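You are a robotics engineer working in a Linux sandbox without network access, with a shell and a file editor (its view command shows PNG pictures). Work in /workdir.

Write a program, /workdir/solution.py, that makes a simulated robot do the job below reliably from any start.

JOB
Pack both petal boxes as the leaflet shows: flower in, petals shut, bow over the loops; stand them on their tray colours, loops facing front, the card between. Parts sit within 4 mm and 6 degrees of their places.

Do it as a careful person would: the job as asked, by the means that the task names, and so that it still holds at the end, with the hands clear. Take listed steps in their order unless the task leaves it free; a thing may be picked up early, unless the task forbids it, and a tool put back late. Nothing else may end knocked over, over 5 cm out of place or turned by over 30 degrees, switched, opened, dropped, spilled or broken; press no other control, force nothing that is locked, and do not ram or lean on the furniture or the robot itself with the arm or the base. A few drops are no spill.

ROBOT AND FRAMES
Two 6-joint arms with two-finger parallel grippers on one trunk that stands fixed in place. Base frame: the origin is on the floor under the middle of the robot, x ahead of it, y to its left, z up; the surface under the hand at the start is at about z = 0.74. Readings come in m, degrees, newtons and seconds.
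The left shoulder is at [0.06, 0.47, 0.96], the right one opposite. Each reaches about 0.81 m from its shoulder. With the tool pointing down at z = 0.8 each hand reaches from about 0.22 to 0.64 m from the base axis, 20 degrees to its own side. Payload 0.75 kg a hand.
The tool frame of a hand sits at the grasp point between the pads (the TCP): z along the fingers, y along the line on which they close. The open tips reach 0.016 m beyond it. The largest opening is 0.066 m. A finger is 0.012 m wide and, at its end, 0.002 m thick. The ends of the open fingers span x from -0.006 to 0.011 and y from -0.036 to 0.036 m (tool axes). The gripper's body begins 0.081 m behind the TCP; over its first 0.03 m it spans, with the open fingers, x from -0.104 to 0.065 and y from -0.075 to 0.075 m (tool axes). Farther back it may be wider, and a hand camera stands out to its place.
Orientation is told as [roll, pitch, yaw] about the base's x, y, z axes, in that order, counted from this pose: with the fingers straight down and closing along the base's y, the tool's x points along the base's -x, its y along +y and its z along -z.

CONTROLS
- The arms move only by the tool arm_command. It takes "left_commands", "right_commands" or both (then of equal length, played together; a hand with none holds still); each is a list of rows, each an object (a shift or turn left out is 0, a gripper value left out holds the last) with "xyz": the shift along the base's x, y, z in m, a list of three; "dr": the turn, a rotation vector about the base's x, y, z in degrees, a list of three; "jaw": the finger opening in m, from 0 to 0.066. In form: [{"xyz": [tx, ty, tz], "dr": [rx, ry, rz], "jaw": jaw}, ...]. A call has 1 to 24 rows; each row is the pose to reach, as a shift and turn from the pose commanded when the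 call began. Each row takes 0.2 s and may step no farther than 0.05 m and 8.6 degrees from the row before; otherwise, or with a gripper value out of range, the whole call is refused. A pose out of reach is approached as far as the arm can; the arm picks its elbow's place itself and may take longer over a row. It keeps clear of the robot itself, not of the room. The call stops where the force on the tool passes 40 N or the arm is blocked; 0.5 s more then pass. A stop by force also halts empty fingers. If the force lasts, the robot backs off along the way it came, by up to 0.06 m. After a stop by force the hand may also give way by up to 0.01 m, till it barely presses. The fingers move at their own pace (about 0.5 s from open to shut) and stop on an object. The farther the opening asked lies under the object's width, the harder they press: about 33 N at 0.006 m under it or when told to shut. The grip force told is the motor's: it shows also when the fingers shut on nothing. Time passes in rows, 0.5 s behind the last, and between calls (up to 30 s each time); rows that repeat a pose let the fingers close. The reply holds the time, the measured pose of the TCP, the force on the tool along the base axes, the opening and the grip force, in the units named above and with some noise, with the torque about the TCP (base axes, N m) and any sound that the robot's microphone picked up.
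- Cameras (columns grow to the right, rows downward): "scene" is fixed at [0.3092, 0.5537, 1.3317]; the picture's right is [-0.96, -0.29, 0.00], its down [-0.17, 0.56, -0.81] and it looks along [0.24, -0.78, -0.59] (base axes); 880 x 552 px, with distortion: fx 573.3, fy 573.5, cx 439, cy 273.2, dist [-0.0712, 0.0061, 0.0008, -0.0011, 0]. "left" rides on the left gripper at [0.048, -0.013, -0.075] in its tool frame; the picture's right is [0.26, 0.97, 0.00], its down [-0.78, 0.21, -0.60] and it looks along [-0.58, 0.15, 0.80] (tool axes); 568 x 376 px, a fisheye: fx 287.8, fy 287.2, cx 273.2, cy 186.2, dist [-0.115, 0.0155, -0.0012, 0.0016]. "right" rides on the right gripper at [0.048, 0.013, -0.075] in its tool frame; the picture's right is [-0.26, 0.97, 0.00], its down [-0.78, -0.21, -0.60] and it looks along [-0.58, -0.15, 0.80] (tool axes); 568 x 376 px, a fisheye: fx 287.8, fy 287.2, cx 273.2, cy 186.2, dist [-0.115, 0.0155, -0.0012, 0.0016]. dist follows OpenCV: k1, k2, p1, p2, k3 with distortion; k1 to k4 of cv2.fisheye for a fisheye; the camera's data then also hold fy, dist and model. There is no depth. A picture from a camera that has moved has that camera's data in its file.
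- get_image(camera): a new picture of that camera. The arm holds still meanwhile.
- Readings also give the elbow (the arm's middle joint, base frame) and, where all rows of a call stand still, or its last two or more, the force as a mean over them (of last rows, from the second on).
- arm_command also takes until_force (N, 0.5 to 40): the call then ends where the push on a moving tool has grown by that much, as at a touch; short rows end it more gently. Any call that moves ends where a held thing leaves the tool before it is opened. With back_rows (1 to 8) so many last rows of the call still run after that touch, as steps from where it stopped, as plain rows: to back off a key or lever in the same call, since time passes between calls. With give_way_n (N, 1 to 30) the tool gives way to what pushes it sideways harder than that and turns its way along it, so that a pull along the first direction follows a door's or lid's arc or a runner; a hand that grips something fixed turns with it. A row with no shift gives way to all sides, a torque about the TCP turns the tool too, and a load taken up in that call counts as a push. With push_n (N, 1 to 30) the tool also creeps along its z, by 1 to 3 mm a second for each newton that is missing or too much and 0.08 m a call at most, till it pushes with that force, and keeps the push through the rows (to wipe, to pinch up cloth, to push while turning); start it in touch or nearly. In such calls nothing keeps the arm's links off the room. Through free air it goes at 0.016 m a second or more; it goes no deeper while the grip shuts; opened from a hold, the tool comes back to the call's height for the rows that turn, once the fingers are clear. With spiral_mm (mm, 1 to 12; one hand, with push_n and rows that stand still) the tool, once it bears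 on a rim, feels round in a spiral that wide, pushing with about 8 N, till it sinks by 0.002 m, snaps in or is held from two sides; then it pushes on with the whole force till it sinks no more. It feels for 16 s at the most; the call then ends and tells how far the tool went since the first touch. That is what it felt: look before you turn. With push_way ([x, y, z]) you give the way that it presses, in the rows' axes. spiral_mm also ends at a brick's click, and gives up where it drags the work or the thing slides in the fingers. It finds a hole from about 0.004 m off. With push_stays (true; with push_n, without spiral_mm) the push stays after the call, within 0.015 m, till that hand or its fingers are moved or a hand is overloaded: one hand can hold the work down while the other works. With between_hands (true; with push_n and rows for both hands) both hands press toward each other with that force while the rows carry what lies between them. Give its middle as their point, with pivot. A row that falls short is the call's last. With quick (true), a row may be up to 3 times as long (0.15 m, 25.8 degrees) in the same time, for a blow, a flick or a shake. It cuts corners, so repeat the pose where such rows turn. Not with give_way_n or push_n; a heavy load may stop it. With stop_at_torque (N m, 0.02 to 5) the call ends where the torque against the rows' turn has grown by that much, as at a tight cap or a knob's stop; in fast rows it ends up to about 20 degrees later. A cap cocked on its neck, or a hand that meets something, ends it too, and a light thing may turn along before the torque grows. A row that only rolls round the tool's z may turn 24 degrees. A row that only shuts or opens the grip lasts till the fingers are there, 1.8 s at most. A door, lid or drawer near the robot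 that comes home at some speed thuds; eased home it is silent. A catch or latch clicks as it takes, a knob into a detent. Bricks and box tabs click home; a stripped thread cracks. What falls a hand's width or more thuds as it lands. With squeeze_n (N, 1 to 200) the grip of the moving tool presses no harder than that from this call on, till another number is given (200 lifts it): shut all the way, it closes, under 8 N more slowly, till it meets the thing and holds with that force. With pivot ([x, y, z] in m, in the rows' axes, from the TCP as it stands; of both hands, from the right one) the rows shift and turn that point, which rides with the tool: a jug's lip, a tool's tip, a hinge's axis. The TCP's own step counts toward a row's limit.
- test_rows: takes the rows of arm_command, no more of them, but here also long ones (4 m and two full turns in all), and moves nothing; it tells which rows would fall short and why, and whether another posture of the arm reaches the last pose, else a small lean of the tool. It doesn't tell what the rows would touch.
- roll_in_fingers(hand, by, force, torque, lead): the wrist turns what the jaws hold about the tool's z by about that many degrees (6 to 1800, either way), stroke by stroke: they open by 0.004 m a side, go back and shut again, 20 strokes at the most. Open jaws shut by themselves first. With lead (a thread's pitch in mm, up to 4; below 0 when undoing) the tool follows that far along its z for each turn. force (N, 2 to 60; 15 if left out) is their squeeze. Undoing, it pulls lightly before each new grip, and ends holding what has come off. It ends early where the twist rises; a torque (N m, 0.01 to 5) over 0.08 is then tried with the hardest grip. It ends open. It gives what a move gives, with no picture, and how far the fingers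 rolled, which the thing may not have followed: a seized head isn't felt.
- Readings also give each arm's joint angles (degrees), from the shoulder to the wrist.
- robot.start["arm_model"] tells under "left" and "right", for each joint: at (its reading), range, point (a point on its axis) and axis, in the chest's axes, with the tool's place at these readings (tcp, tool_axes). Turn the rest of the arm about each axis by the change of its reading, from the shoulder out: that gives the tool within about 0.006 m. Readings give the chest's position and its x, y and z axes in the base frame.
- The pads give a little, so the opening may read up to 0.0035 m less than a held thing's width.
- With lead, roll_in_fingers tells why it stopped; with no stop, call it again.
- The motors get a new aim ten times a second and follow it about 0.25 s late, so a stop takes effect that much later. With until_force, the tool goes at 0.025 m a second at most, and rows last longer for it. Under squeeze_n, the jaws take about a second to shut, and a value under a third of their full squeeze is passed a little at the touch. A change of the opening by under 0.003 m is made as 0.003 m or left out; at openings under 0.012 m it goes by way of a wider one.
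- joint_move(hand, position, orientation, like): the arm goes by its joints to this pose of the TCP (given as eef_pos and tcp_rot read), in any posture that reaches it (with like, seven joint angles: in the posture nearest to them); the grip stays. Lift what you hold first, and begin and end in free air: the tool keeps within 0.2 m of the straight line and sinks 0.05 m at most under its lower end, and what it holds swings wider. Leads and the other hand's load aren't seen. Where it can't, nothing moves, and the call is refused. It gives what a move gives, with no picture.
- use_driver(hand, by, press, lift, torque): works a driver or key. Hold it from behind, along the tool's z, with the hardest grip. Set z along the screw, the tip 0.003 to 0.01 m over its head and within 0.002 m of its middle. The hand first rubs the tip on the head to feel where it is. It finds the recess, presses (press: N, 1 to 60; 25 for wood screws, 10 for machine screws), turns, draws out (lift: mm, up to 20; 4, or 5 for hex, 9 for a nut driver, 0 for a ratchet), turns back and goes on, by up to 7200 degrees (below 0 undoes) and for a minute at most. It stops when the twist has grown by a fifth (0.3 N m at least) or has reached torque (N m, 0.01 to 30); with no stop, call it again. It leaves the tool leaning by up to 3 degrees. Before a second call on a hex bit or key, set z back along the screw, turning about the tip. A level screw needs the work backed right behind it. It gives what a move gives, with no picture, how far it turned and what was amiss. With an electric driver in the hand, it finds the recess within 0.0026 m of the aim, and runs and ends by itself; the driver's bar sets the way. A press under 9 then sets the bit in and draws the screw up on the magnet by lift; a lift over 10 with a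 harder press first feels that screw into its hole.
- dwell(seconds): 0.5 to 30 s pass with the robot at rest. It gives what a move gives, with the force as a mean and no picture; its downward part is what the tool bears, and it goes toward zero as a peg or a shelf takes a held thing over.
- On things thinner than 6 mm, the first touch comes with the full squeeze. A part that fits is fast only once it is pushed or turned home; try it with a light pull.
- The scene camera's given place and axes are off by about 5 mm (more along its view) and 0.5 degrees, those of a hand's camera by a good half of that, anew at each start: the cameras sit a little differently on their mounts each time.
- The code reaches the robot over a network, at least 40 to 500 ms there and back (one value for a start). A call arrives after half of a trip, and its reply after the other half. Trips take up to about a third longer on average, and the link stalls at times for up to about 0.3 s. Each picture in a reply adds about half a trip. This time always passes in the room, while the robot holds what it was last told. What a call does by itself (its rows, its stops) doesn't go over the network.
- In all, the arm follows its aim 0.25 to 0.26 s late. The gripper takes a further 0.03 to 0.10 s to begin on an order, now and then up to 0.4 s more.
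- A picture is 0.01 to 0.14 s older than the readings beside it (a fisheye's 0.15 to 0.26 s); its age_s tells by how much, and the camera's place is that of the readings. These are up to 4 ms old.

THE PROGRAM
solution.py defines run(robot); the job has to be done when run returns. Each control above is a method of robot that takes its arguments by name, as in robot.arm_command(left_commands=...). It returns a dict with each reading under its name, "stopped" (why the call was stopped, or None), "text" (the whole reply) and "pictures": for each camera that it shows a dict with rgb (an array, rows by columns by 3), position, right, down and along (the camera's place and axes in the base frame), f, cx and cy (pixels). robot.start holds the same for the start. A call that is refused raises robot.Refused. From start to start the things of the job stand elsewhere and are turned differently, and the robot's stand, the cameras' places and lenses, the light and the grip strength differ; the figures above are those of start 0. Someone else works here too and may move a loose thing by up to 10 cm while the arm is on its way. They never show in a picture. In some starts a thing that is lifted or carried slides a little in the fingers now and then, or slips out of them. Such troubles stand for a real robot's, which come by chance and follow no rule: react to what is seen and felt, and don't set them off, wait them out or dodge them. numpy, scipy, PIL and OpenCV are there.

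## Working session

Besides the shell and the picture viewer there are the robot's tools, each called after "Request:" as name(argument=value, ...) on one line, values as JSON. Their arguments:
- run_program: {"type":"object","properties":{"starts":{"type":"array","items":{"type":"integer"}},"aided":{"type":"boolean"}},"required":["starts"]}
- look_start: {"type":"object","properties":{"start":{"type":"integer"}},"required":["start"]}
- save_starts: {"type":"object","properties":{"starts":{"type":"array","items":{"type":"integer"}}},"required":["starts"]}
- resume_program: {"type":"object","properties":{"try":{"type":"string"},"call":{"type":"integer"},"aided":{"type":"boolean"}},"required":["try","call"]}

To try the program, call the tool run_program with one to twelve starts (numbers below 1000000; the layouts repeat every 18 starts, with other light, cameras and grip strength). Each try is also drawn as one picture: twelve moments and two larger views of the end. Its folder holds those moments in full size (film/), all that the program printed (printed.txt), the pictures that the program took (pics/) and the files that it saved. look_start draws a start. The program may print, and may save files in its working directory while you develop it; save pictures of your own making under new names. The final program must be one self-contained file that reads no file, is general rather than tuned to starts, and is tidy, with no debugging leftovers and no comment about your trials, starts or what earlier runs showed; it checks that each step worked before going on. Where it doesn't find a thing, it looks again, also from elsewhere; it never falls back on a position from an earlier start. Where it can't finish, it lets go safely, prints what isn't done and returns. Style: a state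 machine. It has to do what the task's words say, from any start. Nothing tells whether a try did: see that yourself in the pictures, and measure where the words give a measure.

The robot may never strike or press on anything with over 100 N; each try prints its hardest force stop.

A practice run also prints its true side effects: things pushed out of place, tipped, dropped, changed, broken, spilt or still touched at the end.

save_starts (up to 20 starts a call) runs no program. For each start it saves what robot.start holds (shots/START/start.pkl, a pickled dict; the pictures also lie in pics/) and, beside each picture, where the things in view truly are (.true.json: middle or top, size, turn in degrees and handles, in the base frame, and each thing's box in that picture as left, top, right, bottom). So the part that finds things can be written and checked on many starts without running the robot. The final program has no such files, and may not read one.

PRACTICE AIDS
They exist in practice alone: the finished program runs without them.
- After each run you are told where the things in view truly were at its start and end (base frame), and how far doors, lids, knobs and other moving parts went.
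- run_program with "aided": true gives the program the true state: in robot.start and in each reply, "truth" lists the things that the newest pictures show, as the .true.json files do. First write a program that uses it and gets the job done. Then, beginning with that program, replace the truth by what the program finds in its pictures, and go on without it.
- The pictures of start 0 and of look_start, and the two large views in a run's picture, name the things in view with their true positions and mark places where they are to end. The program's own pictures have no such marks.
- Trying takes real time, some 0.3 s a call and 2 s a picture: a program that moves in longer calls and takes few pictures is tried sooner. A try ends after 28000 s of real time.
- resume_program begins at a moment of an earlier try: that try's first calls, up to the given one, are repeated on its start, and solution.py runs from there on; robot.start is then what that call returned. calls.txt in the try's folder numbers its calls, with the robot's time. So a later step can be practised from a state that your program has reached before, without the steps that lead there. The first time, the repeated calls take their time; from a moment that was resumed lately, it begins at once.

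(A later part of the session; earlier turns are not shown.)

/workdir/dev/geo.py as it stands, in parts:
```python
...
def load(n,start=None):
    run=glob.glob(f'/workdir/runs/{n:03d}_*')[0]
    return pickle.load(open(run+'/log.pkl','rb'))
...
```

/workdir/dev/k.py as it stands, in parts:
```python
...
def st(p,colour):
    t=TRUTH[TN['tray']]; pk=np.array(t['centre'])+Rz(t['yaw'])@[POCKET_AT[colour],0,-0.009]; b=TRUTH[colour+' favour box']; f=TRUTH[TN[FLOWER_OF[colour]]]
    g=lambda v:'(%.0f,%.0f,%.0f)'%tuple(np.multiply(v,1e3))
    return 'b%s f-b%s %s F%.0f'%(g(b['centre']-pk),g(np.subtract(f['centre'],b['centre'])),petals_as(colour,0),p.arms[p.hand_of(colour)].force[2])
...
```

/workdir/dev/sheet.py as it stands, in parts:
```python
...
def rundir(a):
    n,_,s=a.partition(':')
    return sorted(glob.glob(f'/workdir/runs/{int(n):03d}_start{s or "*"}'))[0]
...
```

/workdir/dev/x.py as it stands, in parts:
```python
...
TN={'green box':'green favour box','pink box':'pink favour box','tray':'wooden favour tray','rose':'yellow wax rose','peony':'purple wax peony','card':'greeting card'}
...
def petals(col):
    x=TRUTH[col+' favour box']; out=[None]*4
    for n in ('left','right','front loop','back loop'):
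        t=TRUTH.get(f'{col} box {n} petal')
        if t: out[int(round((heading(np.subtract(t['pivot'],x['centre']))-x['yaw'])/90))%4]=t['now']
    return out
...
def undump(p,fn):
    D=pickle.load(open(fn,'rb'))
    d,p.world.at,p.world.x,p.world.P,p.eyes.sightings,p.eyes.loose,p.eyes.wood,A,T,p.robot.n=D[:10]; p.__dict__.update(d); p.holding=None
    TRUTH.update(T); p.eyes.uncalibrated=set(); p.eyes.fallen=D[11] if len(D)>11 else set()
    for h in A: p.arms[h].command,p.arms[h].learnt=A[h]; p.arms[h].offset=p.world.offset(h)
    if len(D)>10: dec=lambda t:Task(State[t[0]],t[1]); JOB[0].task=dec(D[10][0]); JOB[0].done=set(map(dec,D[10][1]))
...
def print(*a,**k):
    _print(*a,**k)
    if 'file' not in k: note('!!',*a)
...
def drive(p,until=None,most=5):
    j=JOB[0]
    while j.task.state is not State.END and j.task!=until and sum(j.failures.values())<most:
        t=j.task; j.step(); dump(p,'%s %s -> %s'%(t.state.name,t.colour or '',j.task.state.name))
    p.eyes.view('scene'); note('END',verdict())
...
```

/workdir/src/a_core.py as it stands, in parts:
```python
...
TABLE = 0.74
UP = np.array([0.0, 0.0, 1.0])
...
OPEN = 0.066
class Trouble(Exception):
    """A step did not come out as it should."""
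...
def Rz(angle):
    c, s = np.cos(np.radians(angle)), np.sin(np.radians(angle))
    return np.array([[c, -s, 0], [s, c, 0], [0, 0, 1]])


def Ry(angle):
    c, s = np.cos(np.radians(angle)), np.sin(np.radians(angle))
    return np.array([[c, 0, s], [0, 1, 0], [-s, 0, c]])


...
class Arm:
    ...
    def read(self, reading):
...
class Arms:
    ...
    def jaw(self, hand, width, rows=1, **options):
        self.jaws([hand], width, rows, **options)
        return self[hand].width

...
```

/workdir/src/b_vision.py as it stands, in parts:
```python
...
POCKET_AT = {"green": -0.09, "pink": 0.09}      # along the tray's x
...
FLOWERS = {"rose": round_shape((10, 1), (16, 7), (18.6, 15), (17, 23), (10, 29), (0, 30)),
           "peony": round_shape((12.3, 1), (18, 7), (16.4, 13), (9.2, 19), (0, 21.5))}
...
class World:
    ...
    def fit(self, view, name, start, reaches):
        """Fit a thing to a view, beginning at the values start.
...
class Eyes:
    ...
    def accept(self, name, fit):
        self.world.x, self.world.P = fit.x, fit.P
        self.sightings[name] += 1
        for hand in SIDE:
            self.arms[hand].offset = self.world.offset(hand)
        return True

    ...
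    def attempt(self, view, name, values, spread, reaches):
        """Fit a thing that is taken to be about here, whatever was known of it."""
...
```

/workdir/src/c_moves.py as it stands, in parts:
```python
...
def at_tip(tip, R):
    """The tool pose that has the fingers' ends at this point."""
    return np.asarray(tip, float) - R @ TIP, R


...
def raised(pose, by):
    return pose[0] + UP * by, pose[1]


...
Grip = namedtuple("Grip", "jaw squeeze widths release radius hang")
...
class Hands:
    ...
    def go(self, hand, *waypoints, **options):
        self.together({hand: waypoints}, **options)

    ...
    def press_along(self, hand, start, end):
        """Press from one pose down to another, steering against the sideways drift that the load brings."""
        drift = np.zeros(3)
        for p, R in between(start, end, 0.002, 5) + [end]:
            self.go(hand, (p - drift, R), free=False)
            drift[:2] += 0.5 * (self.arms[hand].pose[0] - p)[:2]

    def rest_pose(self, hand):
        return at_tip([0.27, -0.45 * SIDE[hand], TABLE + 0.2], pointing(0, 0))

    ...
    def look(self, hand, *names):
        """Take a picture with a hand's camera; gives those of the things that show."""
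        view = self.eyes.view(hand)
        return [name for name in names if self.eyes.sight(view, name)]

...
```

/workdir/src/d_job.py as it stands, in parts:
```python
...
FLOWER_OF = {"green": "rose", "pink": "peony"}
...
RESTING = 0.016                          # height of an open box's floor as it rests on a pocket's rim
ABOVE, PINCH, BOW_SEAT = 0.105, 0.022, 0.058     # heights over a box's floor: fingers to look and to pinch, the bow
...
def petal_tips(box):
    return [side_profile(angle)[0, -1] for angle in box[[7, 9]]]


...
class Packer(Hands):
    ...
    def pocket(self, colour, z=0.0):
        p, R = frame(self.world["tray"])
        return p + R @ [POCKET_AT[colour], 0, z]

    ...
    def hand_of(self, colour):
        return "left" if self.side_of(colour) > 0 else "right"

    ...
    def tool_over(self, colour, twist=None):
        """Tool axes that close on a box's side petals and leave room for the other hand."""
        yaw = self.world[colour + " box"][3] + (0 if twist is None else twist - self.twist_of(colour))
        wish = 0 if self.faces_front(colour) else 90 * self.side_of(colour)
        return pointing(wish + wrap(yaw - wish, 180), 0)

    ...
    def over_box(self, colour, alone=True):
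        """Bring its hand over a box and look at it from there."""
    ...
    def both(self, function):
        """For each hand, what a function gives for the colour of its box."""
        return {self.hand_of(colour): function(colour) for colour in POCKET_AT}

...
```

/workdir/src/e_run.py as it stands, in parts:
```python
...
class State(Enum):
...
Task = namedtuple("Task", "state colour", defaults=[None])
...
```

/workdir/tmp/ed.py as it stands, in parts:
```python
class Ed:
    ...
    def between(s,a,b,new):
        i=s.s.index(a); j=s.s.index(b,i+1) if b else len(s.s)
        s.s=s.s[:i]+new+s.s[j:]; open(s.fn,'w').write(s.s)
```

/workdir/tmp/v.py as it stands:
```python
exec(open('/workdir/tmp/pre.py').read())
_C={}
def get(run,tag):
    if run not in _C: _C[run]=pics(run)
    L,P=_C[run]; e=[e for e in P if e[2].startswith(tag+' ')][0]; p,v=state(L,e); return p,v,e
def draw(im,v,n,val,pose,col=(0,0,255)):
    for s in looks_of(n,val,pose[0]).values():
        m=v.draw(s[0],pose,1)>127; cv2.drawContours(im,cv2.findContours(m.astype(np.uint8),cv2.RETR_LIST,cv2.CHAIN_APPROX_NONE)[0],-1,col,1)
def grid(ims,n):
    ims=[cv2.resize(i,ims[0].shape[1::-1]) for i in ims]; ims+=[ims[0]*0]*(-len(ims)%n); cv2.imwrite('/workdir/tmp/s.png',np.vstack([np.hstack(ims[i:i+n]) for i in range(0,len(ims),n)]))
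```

```bash
cd /workdir; grep -n "^class \|^def \|    def " src/b_vision.py; sed -n '/^class Eyes/,$p' src/b_vision.py
```

```text
16:def sample(image, uv):
21:def solid(mask, size=3):
26:class Lens:
27:    def __init__(self, picture):
35:    def _spread(self, t):
39:    def _warp(self, x, y):
45:    def project(self, points, pose):
54:    def rays(self, uv):
68:def on_level(pose, rays, z=TABLE):
74:class View:
77:    def __init__(self, camera, picture, lens, arm=None, wood=None):
96:    def shows(self, *names):
99:    def hide_fingers(self, pose):
107:    def grooves(self):
110:    def mask(self, *names):
113:    def refine(self, points, normals):
120:    def normals(self, points, tangents, pose):
125:    def draw(self, quads, pose, zoom=1):
131:    def match(self, shape, pose, mask, reach, hidden, lowest):
160:def strip(a, b, across=0):
168:def joined(shapes):
172:def placed(shape, p, R):
176:def outline(corners, per_side):
182:def rectangle(half_x, half_y, z, per_side=6):
186:def panel(corners, per_side=10):
191:def block(half_x, half_y, low, high, per_side=10):
200:def round_shape(*profile):
206:def petal_edge(height, knots, inward, half_width):
225:def petal_frame(k, angle):
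230:def box_shape(angles):
234:def bow_shape():
246:def card_shape(sunk):
253:def hollow(x, half, floor, rim, eye):
273:def frame(values):
278:def values_of(p, R):
284:def kind_of(name):
288:def sees_slot(tray, eye):
293:def looks_of(name, values, eye):
318:def finger_edges(width):
329:def mounted(hand, mount):
333:def find_mount(view):
348:        def misses(z):
359:def petal_rim(profile, heights, k, angle, beside):
365:def across(uv, outward):
372:def brightening(image, uv, normals):
376:def fit_loop_petal(view, pose, colour, box, near, covered):
382:    def seen(z):
394:        def misses(z):
405:def gauge(view, pose, colour, box):
432:def on_work_area(p):
436:def blobs(view, pose, colour, z):
443:def overlay(view, pose, quads, worth):
458:def search_tray(view, pose, values):
466:def search(view, pose, name, values):
498:class World:
504:    def __init__(self):
512:    def __getitem__(self, name):
515:    def put(self, name, value, spread):
524:    def loosen(self, name, spread):
528:    def spread(self, name):
531:    def new_posture(self, hand):
534:    def offset(self, hand, x=None):
538:    def camera(self, view, x=None):
554:    def fit(self, view, name, start, reaches):
584:            def misses(shapes, pose):
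611:def lying(name, fallen=False):
623:class Eyes:
626:    def __init__(self, robot, arms):
636:    def view(self, camera, picture=None):
651:    def calibrate(self, view):
657:    def lose(self, name):
664:    def new_posture(self, hand):
668:    def accept(self, name, fit):
675:    def follow(self, view, name, fitting=0.6):
682:    def reaches(self, view, name):
687:    def attempt(self, view, name, values, spread, reaches):
697:    def candidates(self, view, name, values):
702:        def apart(a, b):
711:    def sight(self, view, name):
class Eyes:
    """Takes pictures and keeps the world's picture of the things and the arms up to date."""

    def __init__(self, robot, arms):
        self.robot, self.arms, self.world = robot, arms, World()
        self.lenses, self.wood = {}, {}
        self.sightings = dict.fromkeys(THINGS, 0)       # 0: the thing's place is not known
        self.loose = set(THINGS)                        # the things that have not been put in their places
        self.fallen = set()
        self.uncalibrated = set(SIDE)
        for name in THINGS:
            self.world.put(name, *lying(name))

    def view(self, camera, picture=None):
        if picture is None:
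            if camera in SIDE:
                self.arms.rest()
            picture = self.robot.get_image(camera=camera)["pictures"][camera]
        if camera not in self.lenses:
            self.lenses[camera] = Lens(picture)
        view = View(camera, picture, self.lenses[camera], self.arms.arm.get(camera), self.wood.get(camera))
        self.wood[camera] = view.wood
        if camera in self.uncalibrated and view.width > OPEN - 0.002:
            self.calibrate(view)
        if camera in SIDE:
            view.hide_fingers(mounted(camera, self.world[camera + " mount"]))
        return view

    def calibrate(self, view):
        mount, support = find_mount(view)
        if support >= 35:
            self.world.put(view.camera + " mount", mount, [0.0005] * 3 + [0.15] * 3)
            self.uncalibrated.discard(view.camera)

    def lose(self, name):
        """Have a thing sought anew."""
        self.sightings[name] = 0
        if name not in self.loose:
            self.loose.add(name)
            self.fallen.add(name)

    def new_posture(self, hand):
        self.world.new_posture(hand)
        self.arms[hand].offset = self.world.offset(hand)

    def accept(self, name, fit):
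        self.world.x, self.world.P = fit.x, fit.P
        self.sightings[name] += 1
        for hand in SIDE:
            self.arms[hand].offset = self.world.offset(hand)
        return True

    def follow(self, view, name, fitting=0.6):
        """Refine the place of a thing that is about where it is thought to be; gives whether it shows there."""
        world = self.world
        world.loosen(name, [0.0004, 0.0004, 0.0001, 3 if kind_of(name) == "bow" else 0.2] + [0, 0] + [0.5] * 4 * (kind_of(name) == "box"))
        fit = world.fit(view, name, world[name], self.reaches(view, name))
        return fit.fitting > fitting and fit.in_sight > 0.25 and fit.surprise < 60 and self.accept(name, fit)

    def reaches(self, view, name):
        """How many pixels away to seek a thing's edges, round by round."""
        first = np.clip(0.011 * view.lens.f[0] / np.linalg.norm(view.told[0] - self.world[name][:3]), 10, 26)
        return [int(reach) for reach in np.geomspace(first, 3, 4 + int(first > 14))] + [3]

    def attempt(self, view, name, values, spread, reaches):
        """Fit a thing that is taken to be about here, whatever was known of it."""
        world = self.world
        world.camera(view)
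        before = world.x.copy(), world.P.copy()
        world.put(name, values, spread)
        fit = world.fit(view, name, values, reaches)
        world.x, world.P = before
        return fit

    def candidates(self, view, name, values):
        """Where a search puts a thing; it does not stray far, and one bow is not taken for the other."""
        world, known, pose = self.world, self.sightings[name], self.world.camera(view)
        twins = [world[other] for other in BOWS if name in BOWS and other != name and self.sightings[other]]

        def apart(a, b):
            a, b = a[:3] - pose[0], b[:3] - pose[0]
            return np.linalg.norm(a - b * a[2] / b[2])
        for start in search(view, pose, name, values)[:4]:
            away = apart(start, world[name]) if known else 0.04
            if (away < 0.15 and all(apart(start, twin) > min(away, 0.04) for twin in twins)
                    and (name in self.loose or abs(start[3] - values[3]) < 35)):
                yield start

    def sight(self, view, name):
        """Look for a thing, also away from its known place; gives whether it shows."""
        world, loose = self.world, name in self.loose
        if self.sightings[name] and self.follow(view, name, 0.75 if loose else 0.6):
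            return True
        values, spread = lying(name, name in self.fallen)
        values[3] = world[name][3]
        if not loose:
            values, spread = world[name], np.maximum(spread, world.spread(name))
        fits = []
        for start in list(self.candidates(view, name, values)):
            fit = world.fit(view, name, start, (5, 4, 3, 3)) if self.sightings[name] else None
            if fit is None or fit.surprise > 40 or fit.fitting < 0.7:
                fit = self.attempt(view, name, start, spread, (5, 4, 3, 3) if loose and name not in self.fallen else self.reaches(view, name))
            fits.append(fit)
        fits = [fit for fit in fits if fit.fitting > 0.6 and fit.in_sight > 0.45]
        return bool(fits) and self.accept(name, max(fits, key=lambda fit: fit.fitting))
```

```bash
cd /workdir; cat dev/sum.sh; cat tmp/a2.py; ls runs | tail -12
```

```text
#!/bin/bash
# dev/sum.sh RUN : troubles and verdict of each start
for d in /workdir/runs/$1_start*; do echo "=== $(basename $d) $(grep '^== call' $d/notes.txt | tail -1 | cut -c3-40)"; grep -E '^(!!|END|  call|Traceback)' $d/notes.txt | cut -c1-${2:-330} | uniq -c | sed 's/^ *//'; done
exec(open('/workdir/tmp/v.py').read())
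import re
for r in sys.argv[1:]:
    L=pickle.load(open(rundir(r)+'/log.pkl','rb')); marks={int(m.group(1)):m.group(2) for m in re.finditer(r'== call (\d+) t \d+ real \d+ (\w+ ?\w*)',open(rundir(r)+'/notes.txt').read())}
    T={}; out={'green':[],'pink':[]}; last={}
    for e in L:
        if e[0]=='move': T.update({t['name']:t for t in e[1].get('truth',[])}); n=e[4]
        elif e[0]=='pic': T.update(e[5]); n=int(e[2].split()[0][1:])
        else: continue
        for c,f in FLOWER_OF.items():
            if TN[f] in T and c+' favour box' in T:
                d=np.round(np.subtract(T[TN[f]]['centre'],T[c+' favour box']['centre'])*1e3).astype(int)
                if np.abs(d[:2]).max()<9 and n in marks and marks[n].split()[0] in('FLOWER','SINK','SHUT','STAND','RESHUT','TIGHTEN') and (len(marks[n].split())<2 or marks[n].split()[1]==c): out[c].append('%s(%d,%d)'%(marks[n].split()[0][:5],d[0],d[1]))
    for c in out: print(r,c,' '.join(out[c]))
050_start123
051_start117
052_start112
052_start113
052_start114
052_start115
052_start118
052_start120
053_start114
054_start114
055_start114
056_start114
```

```bash
cd /workdir; cp -r src tmp/src_1110; cat tmp/ed.py; cat tmp/a6.py; grep -n "FLAT" src/b_vision.py | head; sed -n 74,135p src/b_vision.py; grep -n "^P \|^   end\|^U" runs/05[56]_start114/notes.txt | cut -c1-230 | tail -30
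```

```text
class Ed:
    def __init__(s,fn): s.fn='/workdir/src/'+fn; s.s=open(s.fn).read()
    def __call__(s,a,b):
        assert s.s.count(a)==1,(s.s.count(a),a)
        s.s=s.s.replace(a,b); open(s.fn,'w').write(s.s)
    def between(s,a,b,new):
        i=s.s.index(a); j=s.s.index(b,i+1) if b else len(s.s)
        s.s=s.s[:i]+new+s.s[j:]; open(s.fn,'w').write(s.s)
exec(open('/workdir/tmp/v.py').read())
import re,collections
acc=collections.defaultdict(list)
for d in sum([glob.glob('/workdir/runs/%s_start*'%r) for r in sys.argv[1:]],[]):
    L=pickle.load(open(d+'/log.pkl','rb')); last={}
    for e in L:
        if e[0]!='move': continue
        T={t['name']:t for t in e[1].get('truth',[])}; kw=e[3]
        if e[2]=='arm_command' and 'left_commands' in kw and 'right_commands' in kw:
            r=kw['left_commands'][-1]
            if 'xyz' not in r: kind='jaw %.3f sq %s'%(r['jaw'],kw.get('squeeze_n'))
            else: kind='move n%d'%min(len(kw['left_commands']),5)+(' roll' if np.linalg.norm(r['xyz'])<1e-5 and np.linalg.norm(r['dr'])>3 else '')
        else: kind=e[2] if e[2]!='arm_command' else 'one'
        for c,f in FLOWER_OF.items():
            if TN[f] in T and c+' favour box' in T:
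                b=T[c+' favour box']; dd=(np.subtract(T[TN[f]]['centre'],b['centre'])*1e3)[:2]
                if c in last and np.abs(dd).max()<9 and abs(b['centre'][2]-0.746)<0.0015 and abs(wrap(b['yaw'],180))<10 and abs(wrap(last[c][1],180))<10:
                    acc[kind].append((dd-last[c][0])*[1,-np.sign(b['centre'][1])])
                last[c]=dd,b['yaw']
            else: last.pop(c,None)
for k,v in sorted(acc.items()): v=np.array(v); print('%-28s n %4d sum x %5.0f toward centre %5.0f  rms'%(k,len(v),*v.sum(0)),np.sqrt((v**2).mean(0)))
212:CREASE, FLAT = np.array([0.028, 0, 0.0007]), 72.0      # FLAT: the petals' angle in an unfolded box
617:    more = {"box": [FLAT] * 4, "card": [0.012]}.get(kind, [])
class View:
    """A picture whose pixels are sorted by colour."""

    def __init__(self, camera, picture, lens, arm=None, wood=None):
        self.camera, self.lens = camera, lens
        self.q, self.width = (arm.q, arm.width) if arm else (None, None)
        self.told = np.array(picture["position"]), squared(np.transpose([picture[k] for k in ("right", "down", "along")]))
        self.rgb = cv2.GaussianBlur(picture["rgb"].astype(np.float32), (0, 0), 0.7)
        log = np.log(self.rgb + 4)
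        colour = np.stack([log[..., 0] - log[..., 1], log[..., 2] - log[..., 1], log[..., 1]], -1)
        X, few = on_level(self.told, lens.grid[::4, ::4]), colour[::4, ::4]
        table = ((X[..., 0] > 0.22) & (X[..., 0] < 0.68) & (np.abs(X[..., 1]) < 0.6) & (few[..., 2] > 4)
                 & (few[..., 0] > 0.08) & (few[..., 1] < -0.24) & (few[..., 1] > -0.55))
        self.wood = np.median(few[table], 0) if table.sum() > 300 or wood is None else wood
        self.hue, self.light = colour[..., :2] - self.wood[:2], colour[..., 2] - self.wood[2]
        glare = (self.rgb > 248).astype(np.float32)     # an overexposed channel gives only a bound
        miss, bias = self.hue[:, :, None] - np.float32(list(HUES.values())), glare[..., 1:2] - glare[..., ::2]
        self.kind = (np.where(miss * bias[:, :, None] > 0, 0.25 * miss, miss) ** 2).sum(-1).argmin(-1)
        self.dark = solid((self.light < -0.62) & self.shows("grey", "pink", "green")
                          | (self.light < -1.2) & ~self.shows("bow", "peony") | (self.light < -2))
        self.in_hand = False        # whether places are told in the hand's own frame, with z up along the fingers

    def shows(self, *names):
        return np.isin(self.kind, [HUE_INDEX[name] for name in names])

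    def hide_fingers(self, pose):
        """The fingers mirror the wood's colour."""
        image = np.zeros(self.dark.shape, np.uint8)
        for side in (-1, 1):
            corners = self.lens.project((FINGER + [0, self.width / 2, 0]) * [1, side, 1], pose)
            cv2.fillConvexPoly(image, cv2.convexHull(np.round(corners).astype(np.int32)), 1)
        self.dark |= (image > 0) & self.shows("wood", "brass")

    def grooves(self):
        return cv2.morphologyEx(self.light.astype(np.float32), cv2.MORPH_BLACKHAT, np.ones((13, 13), np.uint8)) > 0.55

    def mask(self, *names):
        return self.grooves() if names == ("slot",) else self.shows(*names) & ~self.dark

    def refine(self, points, normals):
        """Move edge points to where the colour is halfway between its two sides."""
        colours = sample(self.rgb, points[:, None] + normals[:, None] * np.linspace(-2.5, 2.5, 11)[:, None])
        change = colours[:, :1] - colours[:, -1:]
        share = np.clip(((colours - colours[:, -1:]) * change).sum(-1) / ((change * change).sum(-1) + 1e-6), 0, 1)
        return points + normals * ((share[:, 1:] + share[:, :-1]).sum(1) / 4 - 2.5)[:, None]

    def normals(self, points, tangents, pose):
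        uv = self.lens.project(points, pose)
        along = self.lens.project(points + 0.01 * tangents, pose) - uv
        return uv, along[:, ::-1] * [1, -1] / (np.linalg.norm(along, axis=1, keepdims=True) + 1e-12)

    def draw(self, quads, pose, zoom=1):
        image = np.zeros(np.multiply(self.dark.shape, zoom), np.uint8)
        for quad in np.round((self.lens.project(quads, pose) * zoom + (zoom - 1) / 2) * 8).astype(np.int32):
            cv2.fillConvexPoly(image, quad, 255, 8, 3)
        return image

    def match(self, shape, pose, mask, reach, hidden, lowest):
        """Pair the outline of a shape, above the lowest height, with edges of the mask up to reach pixels away.

        Gives the indices of the shape's points, the edge points, the normals, the number of points in sight
        and the number of points on the outline.
runs/055_start114/notes.txt:24:P b(0,2,10) f-b(-1,-3,11) shift [1.1 0.3] > b(0,2,10) f-b(-1,-3,11) [15.8, 44.1, 15.6, 13.5] F2 [0.4 0.3 0.5] 
runs/055_start114/notes.txt:25:   end b(0,2,10) f-b(-1,-3,11) [15.8, 44.1, 15.6, 13.5] F-3 est [-1.3  0.3] tips 54
runs/055_start114/notes.txt:31:U w55 b(1,1,10) f-b(-1,-3,10) [-0.0, 47.0, -0.0, 6.5] F2 | lifted b(2,3,23) f-b(-1,-3,10) [-0.0, 55.8, -0.0, 53.6] F-5 | open b(1,2,10) f-b(-1,-3,11) [12.0, 45.2, 12.9, 13.6] F-4 | end b(1,2,10) f-b(
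runs/055_start114/notes.txt:34:P b(1,2,10) f-b(-1,-3,11) shift [0.3 0.7] > b(1,2,10) f-b(-1,-3,10) [11.8, 23.0, 19.3, 15.0] F1 [-0.  -0.2 -0.1] 
runs/055_start114/notes.txt:35:   end b(1,2,10) f-b(-1,-3,10) [11.8, 19.8, 19.2, 15.0] F-5 est [-1.  -0.1] tips 54
runs/055_start114/notes.txt:41:U w55 b(-1,0,6) f-b(-1,-2,11) [-0.0, 14.3, -0.0, 5.6] F4 | lifted b(0,1,18) f-b(-1,-2,11) [-0.0, 52.6, -0.0, 48.0] F-4 | open b(0,3,11) f-b(0,-4,10) [12.2, 46.2, 13.3, 16.0] F-4 | end b(0,3,11) f-b(0
runs/055_start114/notes.txt:44:P b(0,3,11) f-b(0,-4,10) shift [0.6 0.3] > b(0,3,11) f-b(0,-4,10) [13.8, 46.4, 17.6, 15.7] F3 [-0.6 -0.1 -0.2] 
runs/055_start114/notes.txt:45:   end b(0,3,11) f-b(0,-4,10) [13.8, 46.4, 17.6, 15.7] F-4 est [-1.  -0.6] tips 55
runs/055_start114/notes.txt:53:U w55 b(1,2,10) f-b(0,-3,11) [-0.0, 32.4, -0.0, 15.0] F1 | lifted b(0,0,20) f-b(-1,-3,10) [-0.0, 52.7, -0.0, 49.5] F-5 | open b(0,2,10) f-b(0,-4,10) [14.0, 42.0, 11.8, 12.1] F-2 | end b(0,2,10) f-b(0
runs/055_start114/notes.txt:56:P b(0,2,10) f-b(0,-5,10) shift [0.5 1.7] > b(0,2,10) f-b(0,-4,11) [14.2, 40.0, 17.2, 14.2] F1 [0.4 1.  1.7] 
runs/055_start114/notes.txt:57:   end b(0,2,10) f-b(0,-4,11) [14.2, 40.0, 17.2, 14.2] F-4 est [-1.  -1.5] tips 55
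runs/055_start114/notes.txt:61:U w54 b(2,1,7) f-b(-1,-4,10) [-0.0, 10.1, -0.0, 11.0] F2 | lifted b(0,-2,16) f-b(-1,-3,11) [-0.0, 51.9, -0.0, 30.5] F-6 | open b(-1,-2,11) f-b(-1,-2,11) [14.3, 16.4, 11.6, 44.8] F-3 | end b(-1,-2,10)
runs/055_start114/notes.txt:64:P b(-1,-2,10) f-b(-1,-2,11) shift [1.8 3.7] > b(-1,-1,10) f-b(-1,-2,11) [19.0, 10.1, 12.1, 35.8] F1 [1.4 0.4 0.9] 
runs/055_start114/notes.txt:65:   end b(-1,0,6) f-b(-1,-3,11) [18.2, 7.3, 12.0, 13.8] F-3 est [-1.  -1.8] tips 52
runs/055_start114/notes.txt:73:U w54 b(1,0,7) f-b(-2,-3,10) [-0.0, 5.2, -0.0, 15.7] F1 | lifted b(0,-1,17) f-b(-1,-3,11) [-0.0, 47.7, -0.0, 38.6] F-4 | open b(0,1,10) f-b(-1,-4,10) [13.1, 39.5, 13.0, 11.7] F-4 | end b(0,1,10) f-b(
runs/055_start114/notes.txt:76:P b(0,1,10) f-b(-1,-5,10) shift [1.  1.9] > b(0,1,10) f-b(-1,-4,10) [13.5, 28.8, 17.7, 13.7] F2 [0.3 1.1 1.4] 
runs/055_start114/notes.txt:77:   end b(0,1,10) f-b(-1,-4,10) [13.6, 27.9, 17.7, 13.8] F-3 est [-0.9 -1.5] tips 54
runs/055_start114/notes.txt:81:U w54 b(0,-1,6) f-b(-1,-3,11) [-0.0, 13.9, -0.0, 7.1] F1 | lifted b(-1,-2,17) f-b(-1,-3,10) [-0.0, 48.3, -0.0, 45.5] F-4 | open b(-1,-1,12) f-b(-1,-3,11) [13.2, 30.7, 12.8, 39.0] F-4 | end b(0,0,6) f
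runs/056_start114/notes.txt:7:P 0.0135 b(2,0,16) f-b(-1,-1,11) move [-0.2  1.3] > b(1,1,13) f-b(-1,-2,10) [26.0, 27.1, 48.8, 42.5] F2 [0.7 0.3 1.3] 
runs/056_start114/notes.txt:8:   end b(1,1,14) f-b(-1,-2,11) [49.3, 46.2, 56.9, 52.0] F-2 est [-0.7 -1.2] tips 119
runs/056_start114/notes.txt:14:P 0.0125 b(1,1,14) f-b(-1,-2,11) move [1.1 1. ] > b(1,1,10) f-b(-2,-2,11) [22.3, 19.5, 29.0, 23.5] F2 [ 0.6 -0.4 -0.1] 
runs/056_start114/notes.txt:15:   end b(1,1,10) f-b(-2,-2,11) [22.2, 19.1, 28.8, 23.5] F-3 est [-0.9 -0.9] tips 71
runs/056_start114/notes.txt:21:P 0.0115 b(1,1,10) f-b(-2,-2,11) move [0.9 0.9] > b(1,1,10) f-b(-1,-2,10) [17.5, 13.1, 26.4, 22.2] F2 [ 0.5 -0.8  0.1] 
runs/056_start114/notes.txt:22:   end b(1,1,10) f-b(-1,-2,10) [17.7, 12.9, 26.2, 22.4] F-3 est [-1.  -1.1] tips 65
runs/056_start114/notes.txt:28:P 0.0105 b(1,1,10) f-b(-1,-2,10) move [1.  1.1] > b(1,1,9) f-b(-1,-2,11) [16.6, 14.0, 26.0, 21.3] F4 [0.6 0.2 0.9] 
runs/056_start114/notes.txt:29:   end b(1,1,10) f-b(-1,-2,10) [17.2, 13.3, 26.4, 21.9] F-4 est [-0.9 -1.1] tips 64
runs/056_start114/notes.txt:35:P 0.0095 b(1,1,10) f-b(-1,-2,10) move [0.9 1.1] > b(1,1,9) f-b(-1,-2,11) [16.2, 13.5, 26.6, 21.7] F4 [ 0.4 -0.2  1.6] 
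runs/056_start114/notes.txt:36:   end b(1,1,9) f-b(-1,-2,11) [16.2, 13.5, 27.1, 21.4] F-4 est [-0.9 -0.8] tips 64
runs/056_start114/notes.txt:42:P 0.0085 b(1,1,9) f-b(-1,-2,11) move [0.9 0.8] > b(1,1,9) f-b(-1,-2,11) [14.6, 13.5, 27.2, 21.7] F8 [0.3 0.3 2.4] 
runs/056_start114/notes.txt:43:   end b(1,1,9) f-b(-1,-2,11) [14.0, 11.8, 27.1, 21.1] F-4 est [-0.9 -1. ] tips 63
```

```bash
cd /workdir; cat > tmp/a8.py <<'EOF'
exec(open('/workdir/tmp/v.py').read())
import re
# trace of box z / flower offset / petals from the end of SINK to the first gauge
for r in sys.argv[1:]:
    L=pickle.load(open(rundir(r)+'/log.pkl','rb')); txt=open(rundir(r)+'/notes.txt').read()
    marks=[(int(m.group(1)),m.group(2)) for m in re.finditer(r'== call (\d+) t \d+ real \d+ (\w+ ?\w*)',txt)]
    a=[n for n,m in marks if m.startswith('SINK')][-1]; b=[n for n,m in marks if m.startswith('SHUT')][0]
    T={}; print(r); last=None
    for e in L:
        if e[0]=='move': T.update({t['name']:t for t in e[1].get('truth',[])}); n=e[4]
        elif e[0]=='pic': T.update(e[5]); continue
        else: continue
        if a<=n<=min(b,a+26):
            t=T[TN['tray']]; s=''
            for c,f in FLOWER_OF.items():
                bx=T[c+' favour box']; pk=np.array(t['centre'])+Rz(t['yaw'])@[POCKET_AT[c],0,-0.009]; g=lambda v:'(%.0f,%.0f,%.0f)'%tuple(np.multiply(v,1e3))
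                pet=[T.get(f'{c} box {k} petal',{}).get('now',-1) for k in ('left','right','front loop','back loop')]
                s+=' %s b%s f%s %s'%(c[0],g(bx['centre']-pk),g(np.subtract(T[TN[f]]['centre'],bx['centre'])),np.round(pet).astype(int))
            kw=e[3]; k=(kw.get('left_commands') or kw.get('right_commands') or [{}])[-1]
            if s!=last: print(' ',n,s,'jaw' if 'xyz' not in k and k else '',kw.get('squeeze_n',''))
            last=s
EOF
python3 tmp/a8.py 52:114 52:115 52:112
```

```text
52:114
  265  g b(-1,-1,6) f(0,0,16) [18 12 18  3] p b(1,1,6) f(-3,-6,11) [11 19  7 14]  
  271  g b(-1,-1,6) f(0,0,16) [14  8 18  3] p b(1,1,6) f(-3,-6,11) [ 9 12  7 14]  5
  272  g b(-1,-1,6) f(0,0,16) [14  7 18  3] p b(1,1,6) f(-3,-6,11) [10 12  7 14]  
  273  g b(-1,-1,6) f(0,0,16) [14  8 18  3] p b(1,1,6) f(-3,-6,11) [11 10  7 14]  
  274  g b(-1,-1,6) f(0,0,16) [14  7 18  3] p b(1,1,6) f(-3,-6,11) [10 12  7 14]  
  275  g b(-1,-1,6) f(0,0,16) [13  9 18  3] p b(1,1,6) f(-3,-6,11) [11 10  7 14]  
  277  g b(0,-1,7) f(0,0,15) [ 0  0 18  3] p b(1,1,6) f(-2,-5,11) [ 0  0  6 15] jaw 6
  278  g b(0,-1,7) f(0,0,15) [ 0  0 18  4] p b(1,0,7) f(-3,-6,10) [ 0  0 12  8] jaw 20
  279  g b(0,0,7) f(0,0,15) [0 0 0 0] p b(1,0,7) f(-4,-5,10) [0 0 0 0]  
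  281  g b(0,0,6) f(1,0,16) [5 6 1 1] p b(1,0,6) f(-3,-5,11) [5 6 0 1] jaw 
52:115
  205  g b(0,0,6) f(1,-2,16) [14 16 14  7] p b(1,1,6) f(3,1,11) [18 12 14  7]  
  211  g b(0,0,6) f(1,-2,16) [10 10 14  7] p b(1,1,6) f(3,1,11) [13  5 14  7]  5
  212  g b(0,0,6) f(1,-2,16) [10 11 14  7] p b(1,1,6) f(3,1,11) [12  8 14  7]  
  213  g b(0,0,6) f(1,-2,16) [12  8 14  7] p b(1,1,6) f(3,1,11) [11  8 14  7]  
  214  g b(0,0,6) f(1,-2,16) [10 10 14  7] p b(1,1,6) f(3,1,11) [11  8 14  7]  
  215  g b(0,0,6) f(1,-2,16) [11 10 14  7] p b(1,1,6) f(3,1,11) [11  8 14  7]  
  216  g b(0,-1,7) f(1,-1,15) [ 0  0 18  2] p b(-0,2,7) f(3,1,10) [ 0  0 17  4] jaw 6
  217  g b(0,-1,7) f(1,-1,15) [ 0  0 18  3] p b(-0,1,7) f(3,1,10) [ 0  0 12  9] jaw 20
  218  g b(0,0,7) f(1,-2,15) [0 0 0 0] p b(-1,-0,7) f(4,1,10) [0 0 0 0]  
  219  g b(0,0,7) f(2,-2,15) [0 0 0 0] p b(-0,-0,7) f(3,1,10) [0 0 0 0] jaw 1.5
  220  g b(0,0,6) f(2,-2,16) [5 5 0 0] p b(-0,-0,6) f(3,1,11) [4 6 0 1] jaw 
52:112
  275  g b(0,-1,6) f(-1,0,16) [ 7 23 16  5] p b(1,1,9) f(-1,0,11) [22 16 24 11]  
  281  g b(0,-1,6) f(-1,0,16) [ 8 10 16  5] p b(1,1,6) f(-1,0,11) [13 10 16  5]  5
  282  g b(0,-1,6) f(-1,0,16) [ 7 14 16  5] p b(1,1,6) f(-1,0,11) [14  9 16  5]  
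  283  g b(0,-1,6) f(-1,0,16) [ 7 14 16  5] p b(1,1,6) f(-1,0,11) [13 10 16  5]  
  284  g b(0,-1,6) f(-1,0,16) [ 6 14 16  5] p b(1,1,6) f(-1,0,11) [18  2 16  5]  
  285  g b(0,-1,6) f(-1,0,16) [ 6 15 16  5] p b(1,1,6) f(-1,0,11) [15  8 16  5]  
  287  g b(-1,-1,7) f(0,0,15) [ 0  0 19  2] p b(-1,1,7) f(0,0,10) [ 0  0 16  5] jaw 6
  288  g b(-1,-1,7) f(-1,0,15) [ 0  0 18  3] p b(-1,1,7) f(0,0,10) [ 0  0 17  4] jaw 20
  289  g b(0,0,7) f(0,0,15) [0 0 0 0] p b(1,-0,7) f(-1,0,10) [0 0 0 0]  
  290  g b(0,0,7) f(0,0,15) [0 0 0 0] p b(-0,-0,7) f(0,0,10) [0 0 0 0] jaw 1.5
  291  g b(0,0,6) f(0,0,16) [6 6 2 1] p b(-0,-0,6) f(0,0,11) [5 6 1 1] jaw 
```

```bash
cd /workdir; python3 - <<'EOF'
exec(open('/workdir/tmp/ed.py').read())
e=Ed('c_moves.py')
e.between('    def press_along(','    def rest_pose(','')
e=Ed('d_job.py')
e.between('    def sink(self, colour):','    def both(self','''    def press_flower(self, colour, start, end):
        """Press lightly on a flower, with shut fingers, so that it goes from one place to another; then rise and look."""
        hand, R = self.hand_of(colour), self.tool_over(colour) @ Ry(3)
        top = UP * (FLOWERS[FLOWER_OF[colour]][0][..., 2].max() + 0.001)
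        self.arms.jaw(hand, 0)
        self.go(hand, at_tip(start + top + UP * 0.02, R), step=0.012)
        self.go(hand, at_tip(start + top + UP * 0.007, R), step=0.003)
        self.go(hand, at_tip(start + top - UP * 0.001, R), *[at_tip(end + top, R)] * 2, step=0.002, free=False)
        self.go(hand, raised(self.arms[hand].pose, 0.008), step=0.002, free=False)
        above = at_tip(end + UP * ABOVE, R)
        self.go(hand, above, (*above, OPEN), step=0.012)
        return self.eyes.view(hand)

    def sink(self, colour):
        """Press the box, by its flower, down into the middle of its pocket, whose rim raises the petals."""
        name = colour + " box"
        self.over_box(colour)
        for level in (0.011, 0.0098, 0.0086, 0.0074):
            box = self.world[name]
            flat = box[6:].mean() > 60
            start = np.r_[self.world[FLOWER_OF[colour] if flat else name][:2], box[2]]
            end = np.r_[start[:2] + np.clip((self.pocket(colour) - start)[:2], -0.003, 0.003), TABLE + level]
            view = self.press_flower(colour, start, end)
            fits = [self.eyes.attempt(view, name, np.r_[end[:2], TABLE + z, box[3], 0, 0, [angle] * 4],
                                      np.r_[0.002, 0.002, 0.0015, 2, 1.5, 1.5, [9] * 4], (20, 12, 8, 5, 3, 3))
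                    for z, angle in ((level - 0.002, 18), (level, 30), (RESTING - 0.001, 55))]
            best = max(fits, key=lambda fit: fit.fitting * fit.in_sight)
            if best.fitting < 0.5:
                raise Trouble(f"the {name} does not show in its pocket")
            self.eyes.accept(name, best)
            if sum(petal_tips(self.world[name])) < OPEN + 0.004:
                return
        raise Trouble(f"the {name}'s petals stay too wide for the fingers")

''')
e=Ed('c_moves.py')
e('"shut box": Grip(OPEN, 6, ','"shut box": Grip(OPEN, 3, ')
EOF
cat > dev/e52.py <<'EOF'
def main(p):
    undump(p,'/workdir/runs/052_start114/s231.pkl'); drive(p,Task(State.BOW,'green'))
EOF
./mk.sh dev/e52.py
```

```text
(no output)
```

Request:
resume_program(try="runs/052_start114", call=231, aided=true)

```text
start 114: the program ran to its end; ended at 533 s after 34 calls; force stops 0; side effects: none; picture: runs/057_start114/film.png
truly, at the start (base frame, m): wooden favour tray middle [0.538, -0.063, 0.749], turned -84.0 degrees; green favour box middle [0.378, 0.114, 0.74], turned -67.0 degrees; yellow wax rose middle [0.419, -0.038, 0.755], turned -23.0 degrees; ribbon bow middle [0.328, 0.003, 0.746], turned -176.0 degrees; pink favour box middle [0.31, -0.083, 0.74], turned -105.0 degrees; purple wax peony middle [0.429, -0.343, 0.75], turned 62.0 degrees; ribbon bow middle [0.529, -0.287, 0.746], turned -4.0 degrees; greeting card middle [0.622, -0.273, 0.773], turned -97.0 degrees; green box back loop petal middle [0.4, 0.062, 0.757], turned to 72.1 degrees (shut 0.0, open 70.0); green box right petal middle [0.332, 0.094, 0.752], turned to 72.2 degrees (shut 0.0, open 70.0); pink box front loop petal middle [0.324, -0.028, 0.757], turned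 to 72.1 degrees (shut 0.0, open 70.0); green box front loop petal middle [0.355, 0.166, 0.757], turned to 72.1 degrees (shut 0.0, open 70.0); green box left petal middle [0.424, 0.134, 0.752], turned to 72.2 degrees (shut 0.0, open 70.0); pink box right petal middle [0.261, -0.07, 0.752], turned to 72.2 degrees (shut 0.0, open 70.0); pink box left petal middle [0.358, -0.096, 0.752], turned to 72.2 degrees (shut 0.0, open 70.0); pink box back loop petal middle [0.295, -0.138, 0.757], turned to 72.1 degrees (shut 0.0, open 70.0)
truly, at the end (base frame, m): wooden favour tray middle [0.334, 0.002, 0.749], turned -90.0 degrees; green favour box middle [0.335, 0.092, 0.746], turned -87.0 degrees; yellow wax rose middle [0.335, 0.092, 0.762], turned 22.0 degrees; ribbon bow middle [0.39, 0.403, 0.746], turned -176.0 degrees; pink favour box middle [0.334, -0.088, 0.746], turned -94.0 degrees; purple wax peony middle [0.333, -0.09, 0.757], turned 27.0 degrees; ribbon bow middle [0.529, -0.287, 0.746], turned -4.0 degrees; greeting card middle [0.622, -0.273, 0.773], turned -97.0 degrees; pink box back loop petal middle [0.332, -0.11, 0.78], turned to 1.3 degrees (shut 0.0, open 70.0); green box front loop petal middle [0.334, 0.113, 0.78], turned to 0.8 degrees (shut 0.0, open 70.0); pink box front loop petal middle [0.335, -0.067, 0.779], turned to 0.5 degrees (shut 0.0, open 70.0); green box back loop petal middle [0.336, 0.07, 0.78], turned to 0.9 degrees (shut 0.0, open 70.0); pink box right petal middle [0.307, -0.086, 0.772], turned to 5.4 degrees (shut 0.0, open 70.0); pink box left petal middle [0.361, -0.09, 0.772], turned to 5.8 degrees (shut 0.0, open 70.0); green box left petal middle [0.362, 0.093, 0.772], turned to 5.8 degrees (shut 0.0, open 70.0); green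 box right petal middle [0.308, 0.09, 0.772], turned to 5.4 degrees (shut 0.0, open 70.0)
truly, parts that move: green box back loop petal turns from 0 (shut) to 70 (open) degrees: 72.1 at the start, -0 to 72.1 on the way, 0.9 at the end; green box right petal turns from 0 (shut) to 70 (open) degrees: 72.2 at the start, -0 to 72.2 on the way, 5.4 at the end; pink box front loop petal turns from 0 (shut) to 70 (open) degrees: 72.1 at the start, -0 to 72.1 on the way, 0.5 at the end; green box front loop petal turns from 0 (shut) to 70 (open) degrees: 72.1 at the start, -0 to 72.1 on the way, 0.8 at the end; green box left petal turns from 0 (shut) to 70 (open) degrees: 72.2 at the start, -0 to 72.2 on the way, 5.8 at the end; pink box right petal turns from 0 (shut) to 70 (open) degrees: 72.2 at the start, -0 to 79.1 on the way, 5.4 at the end; pink box left petal turns from 0 (shut) to 70 (open) degrees: 72.2 at the start, -0 to 72.2 on the way, 5.8 at the end; pink box back loop petal turns from 0 (shut) to 70 (open) degrees: 72.1 at the start, -0 to 72.1 on the way, 1.3 at the end
```

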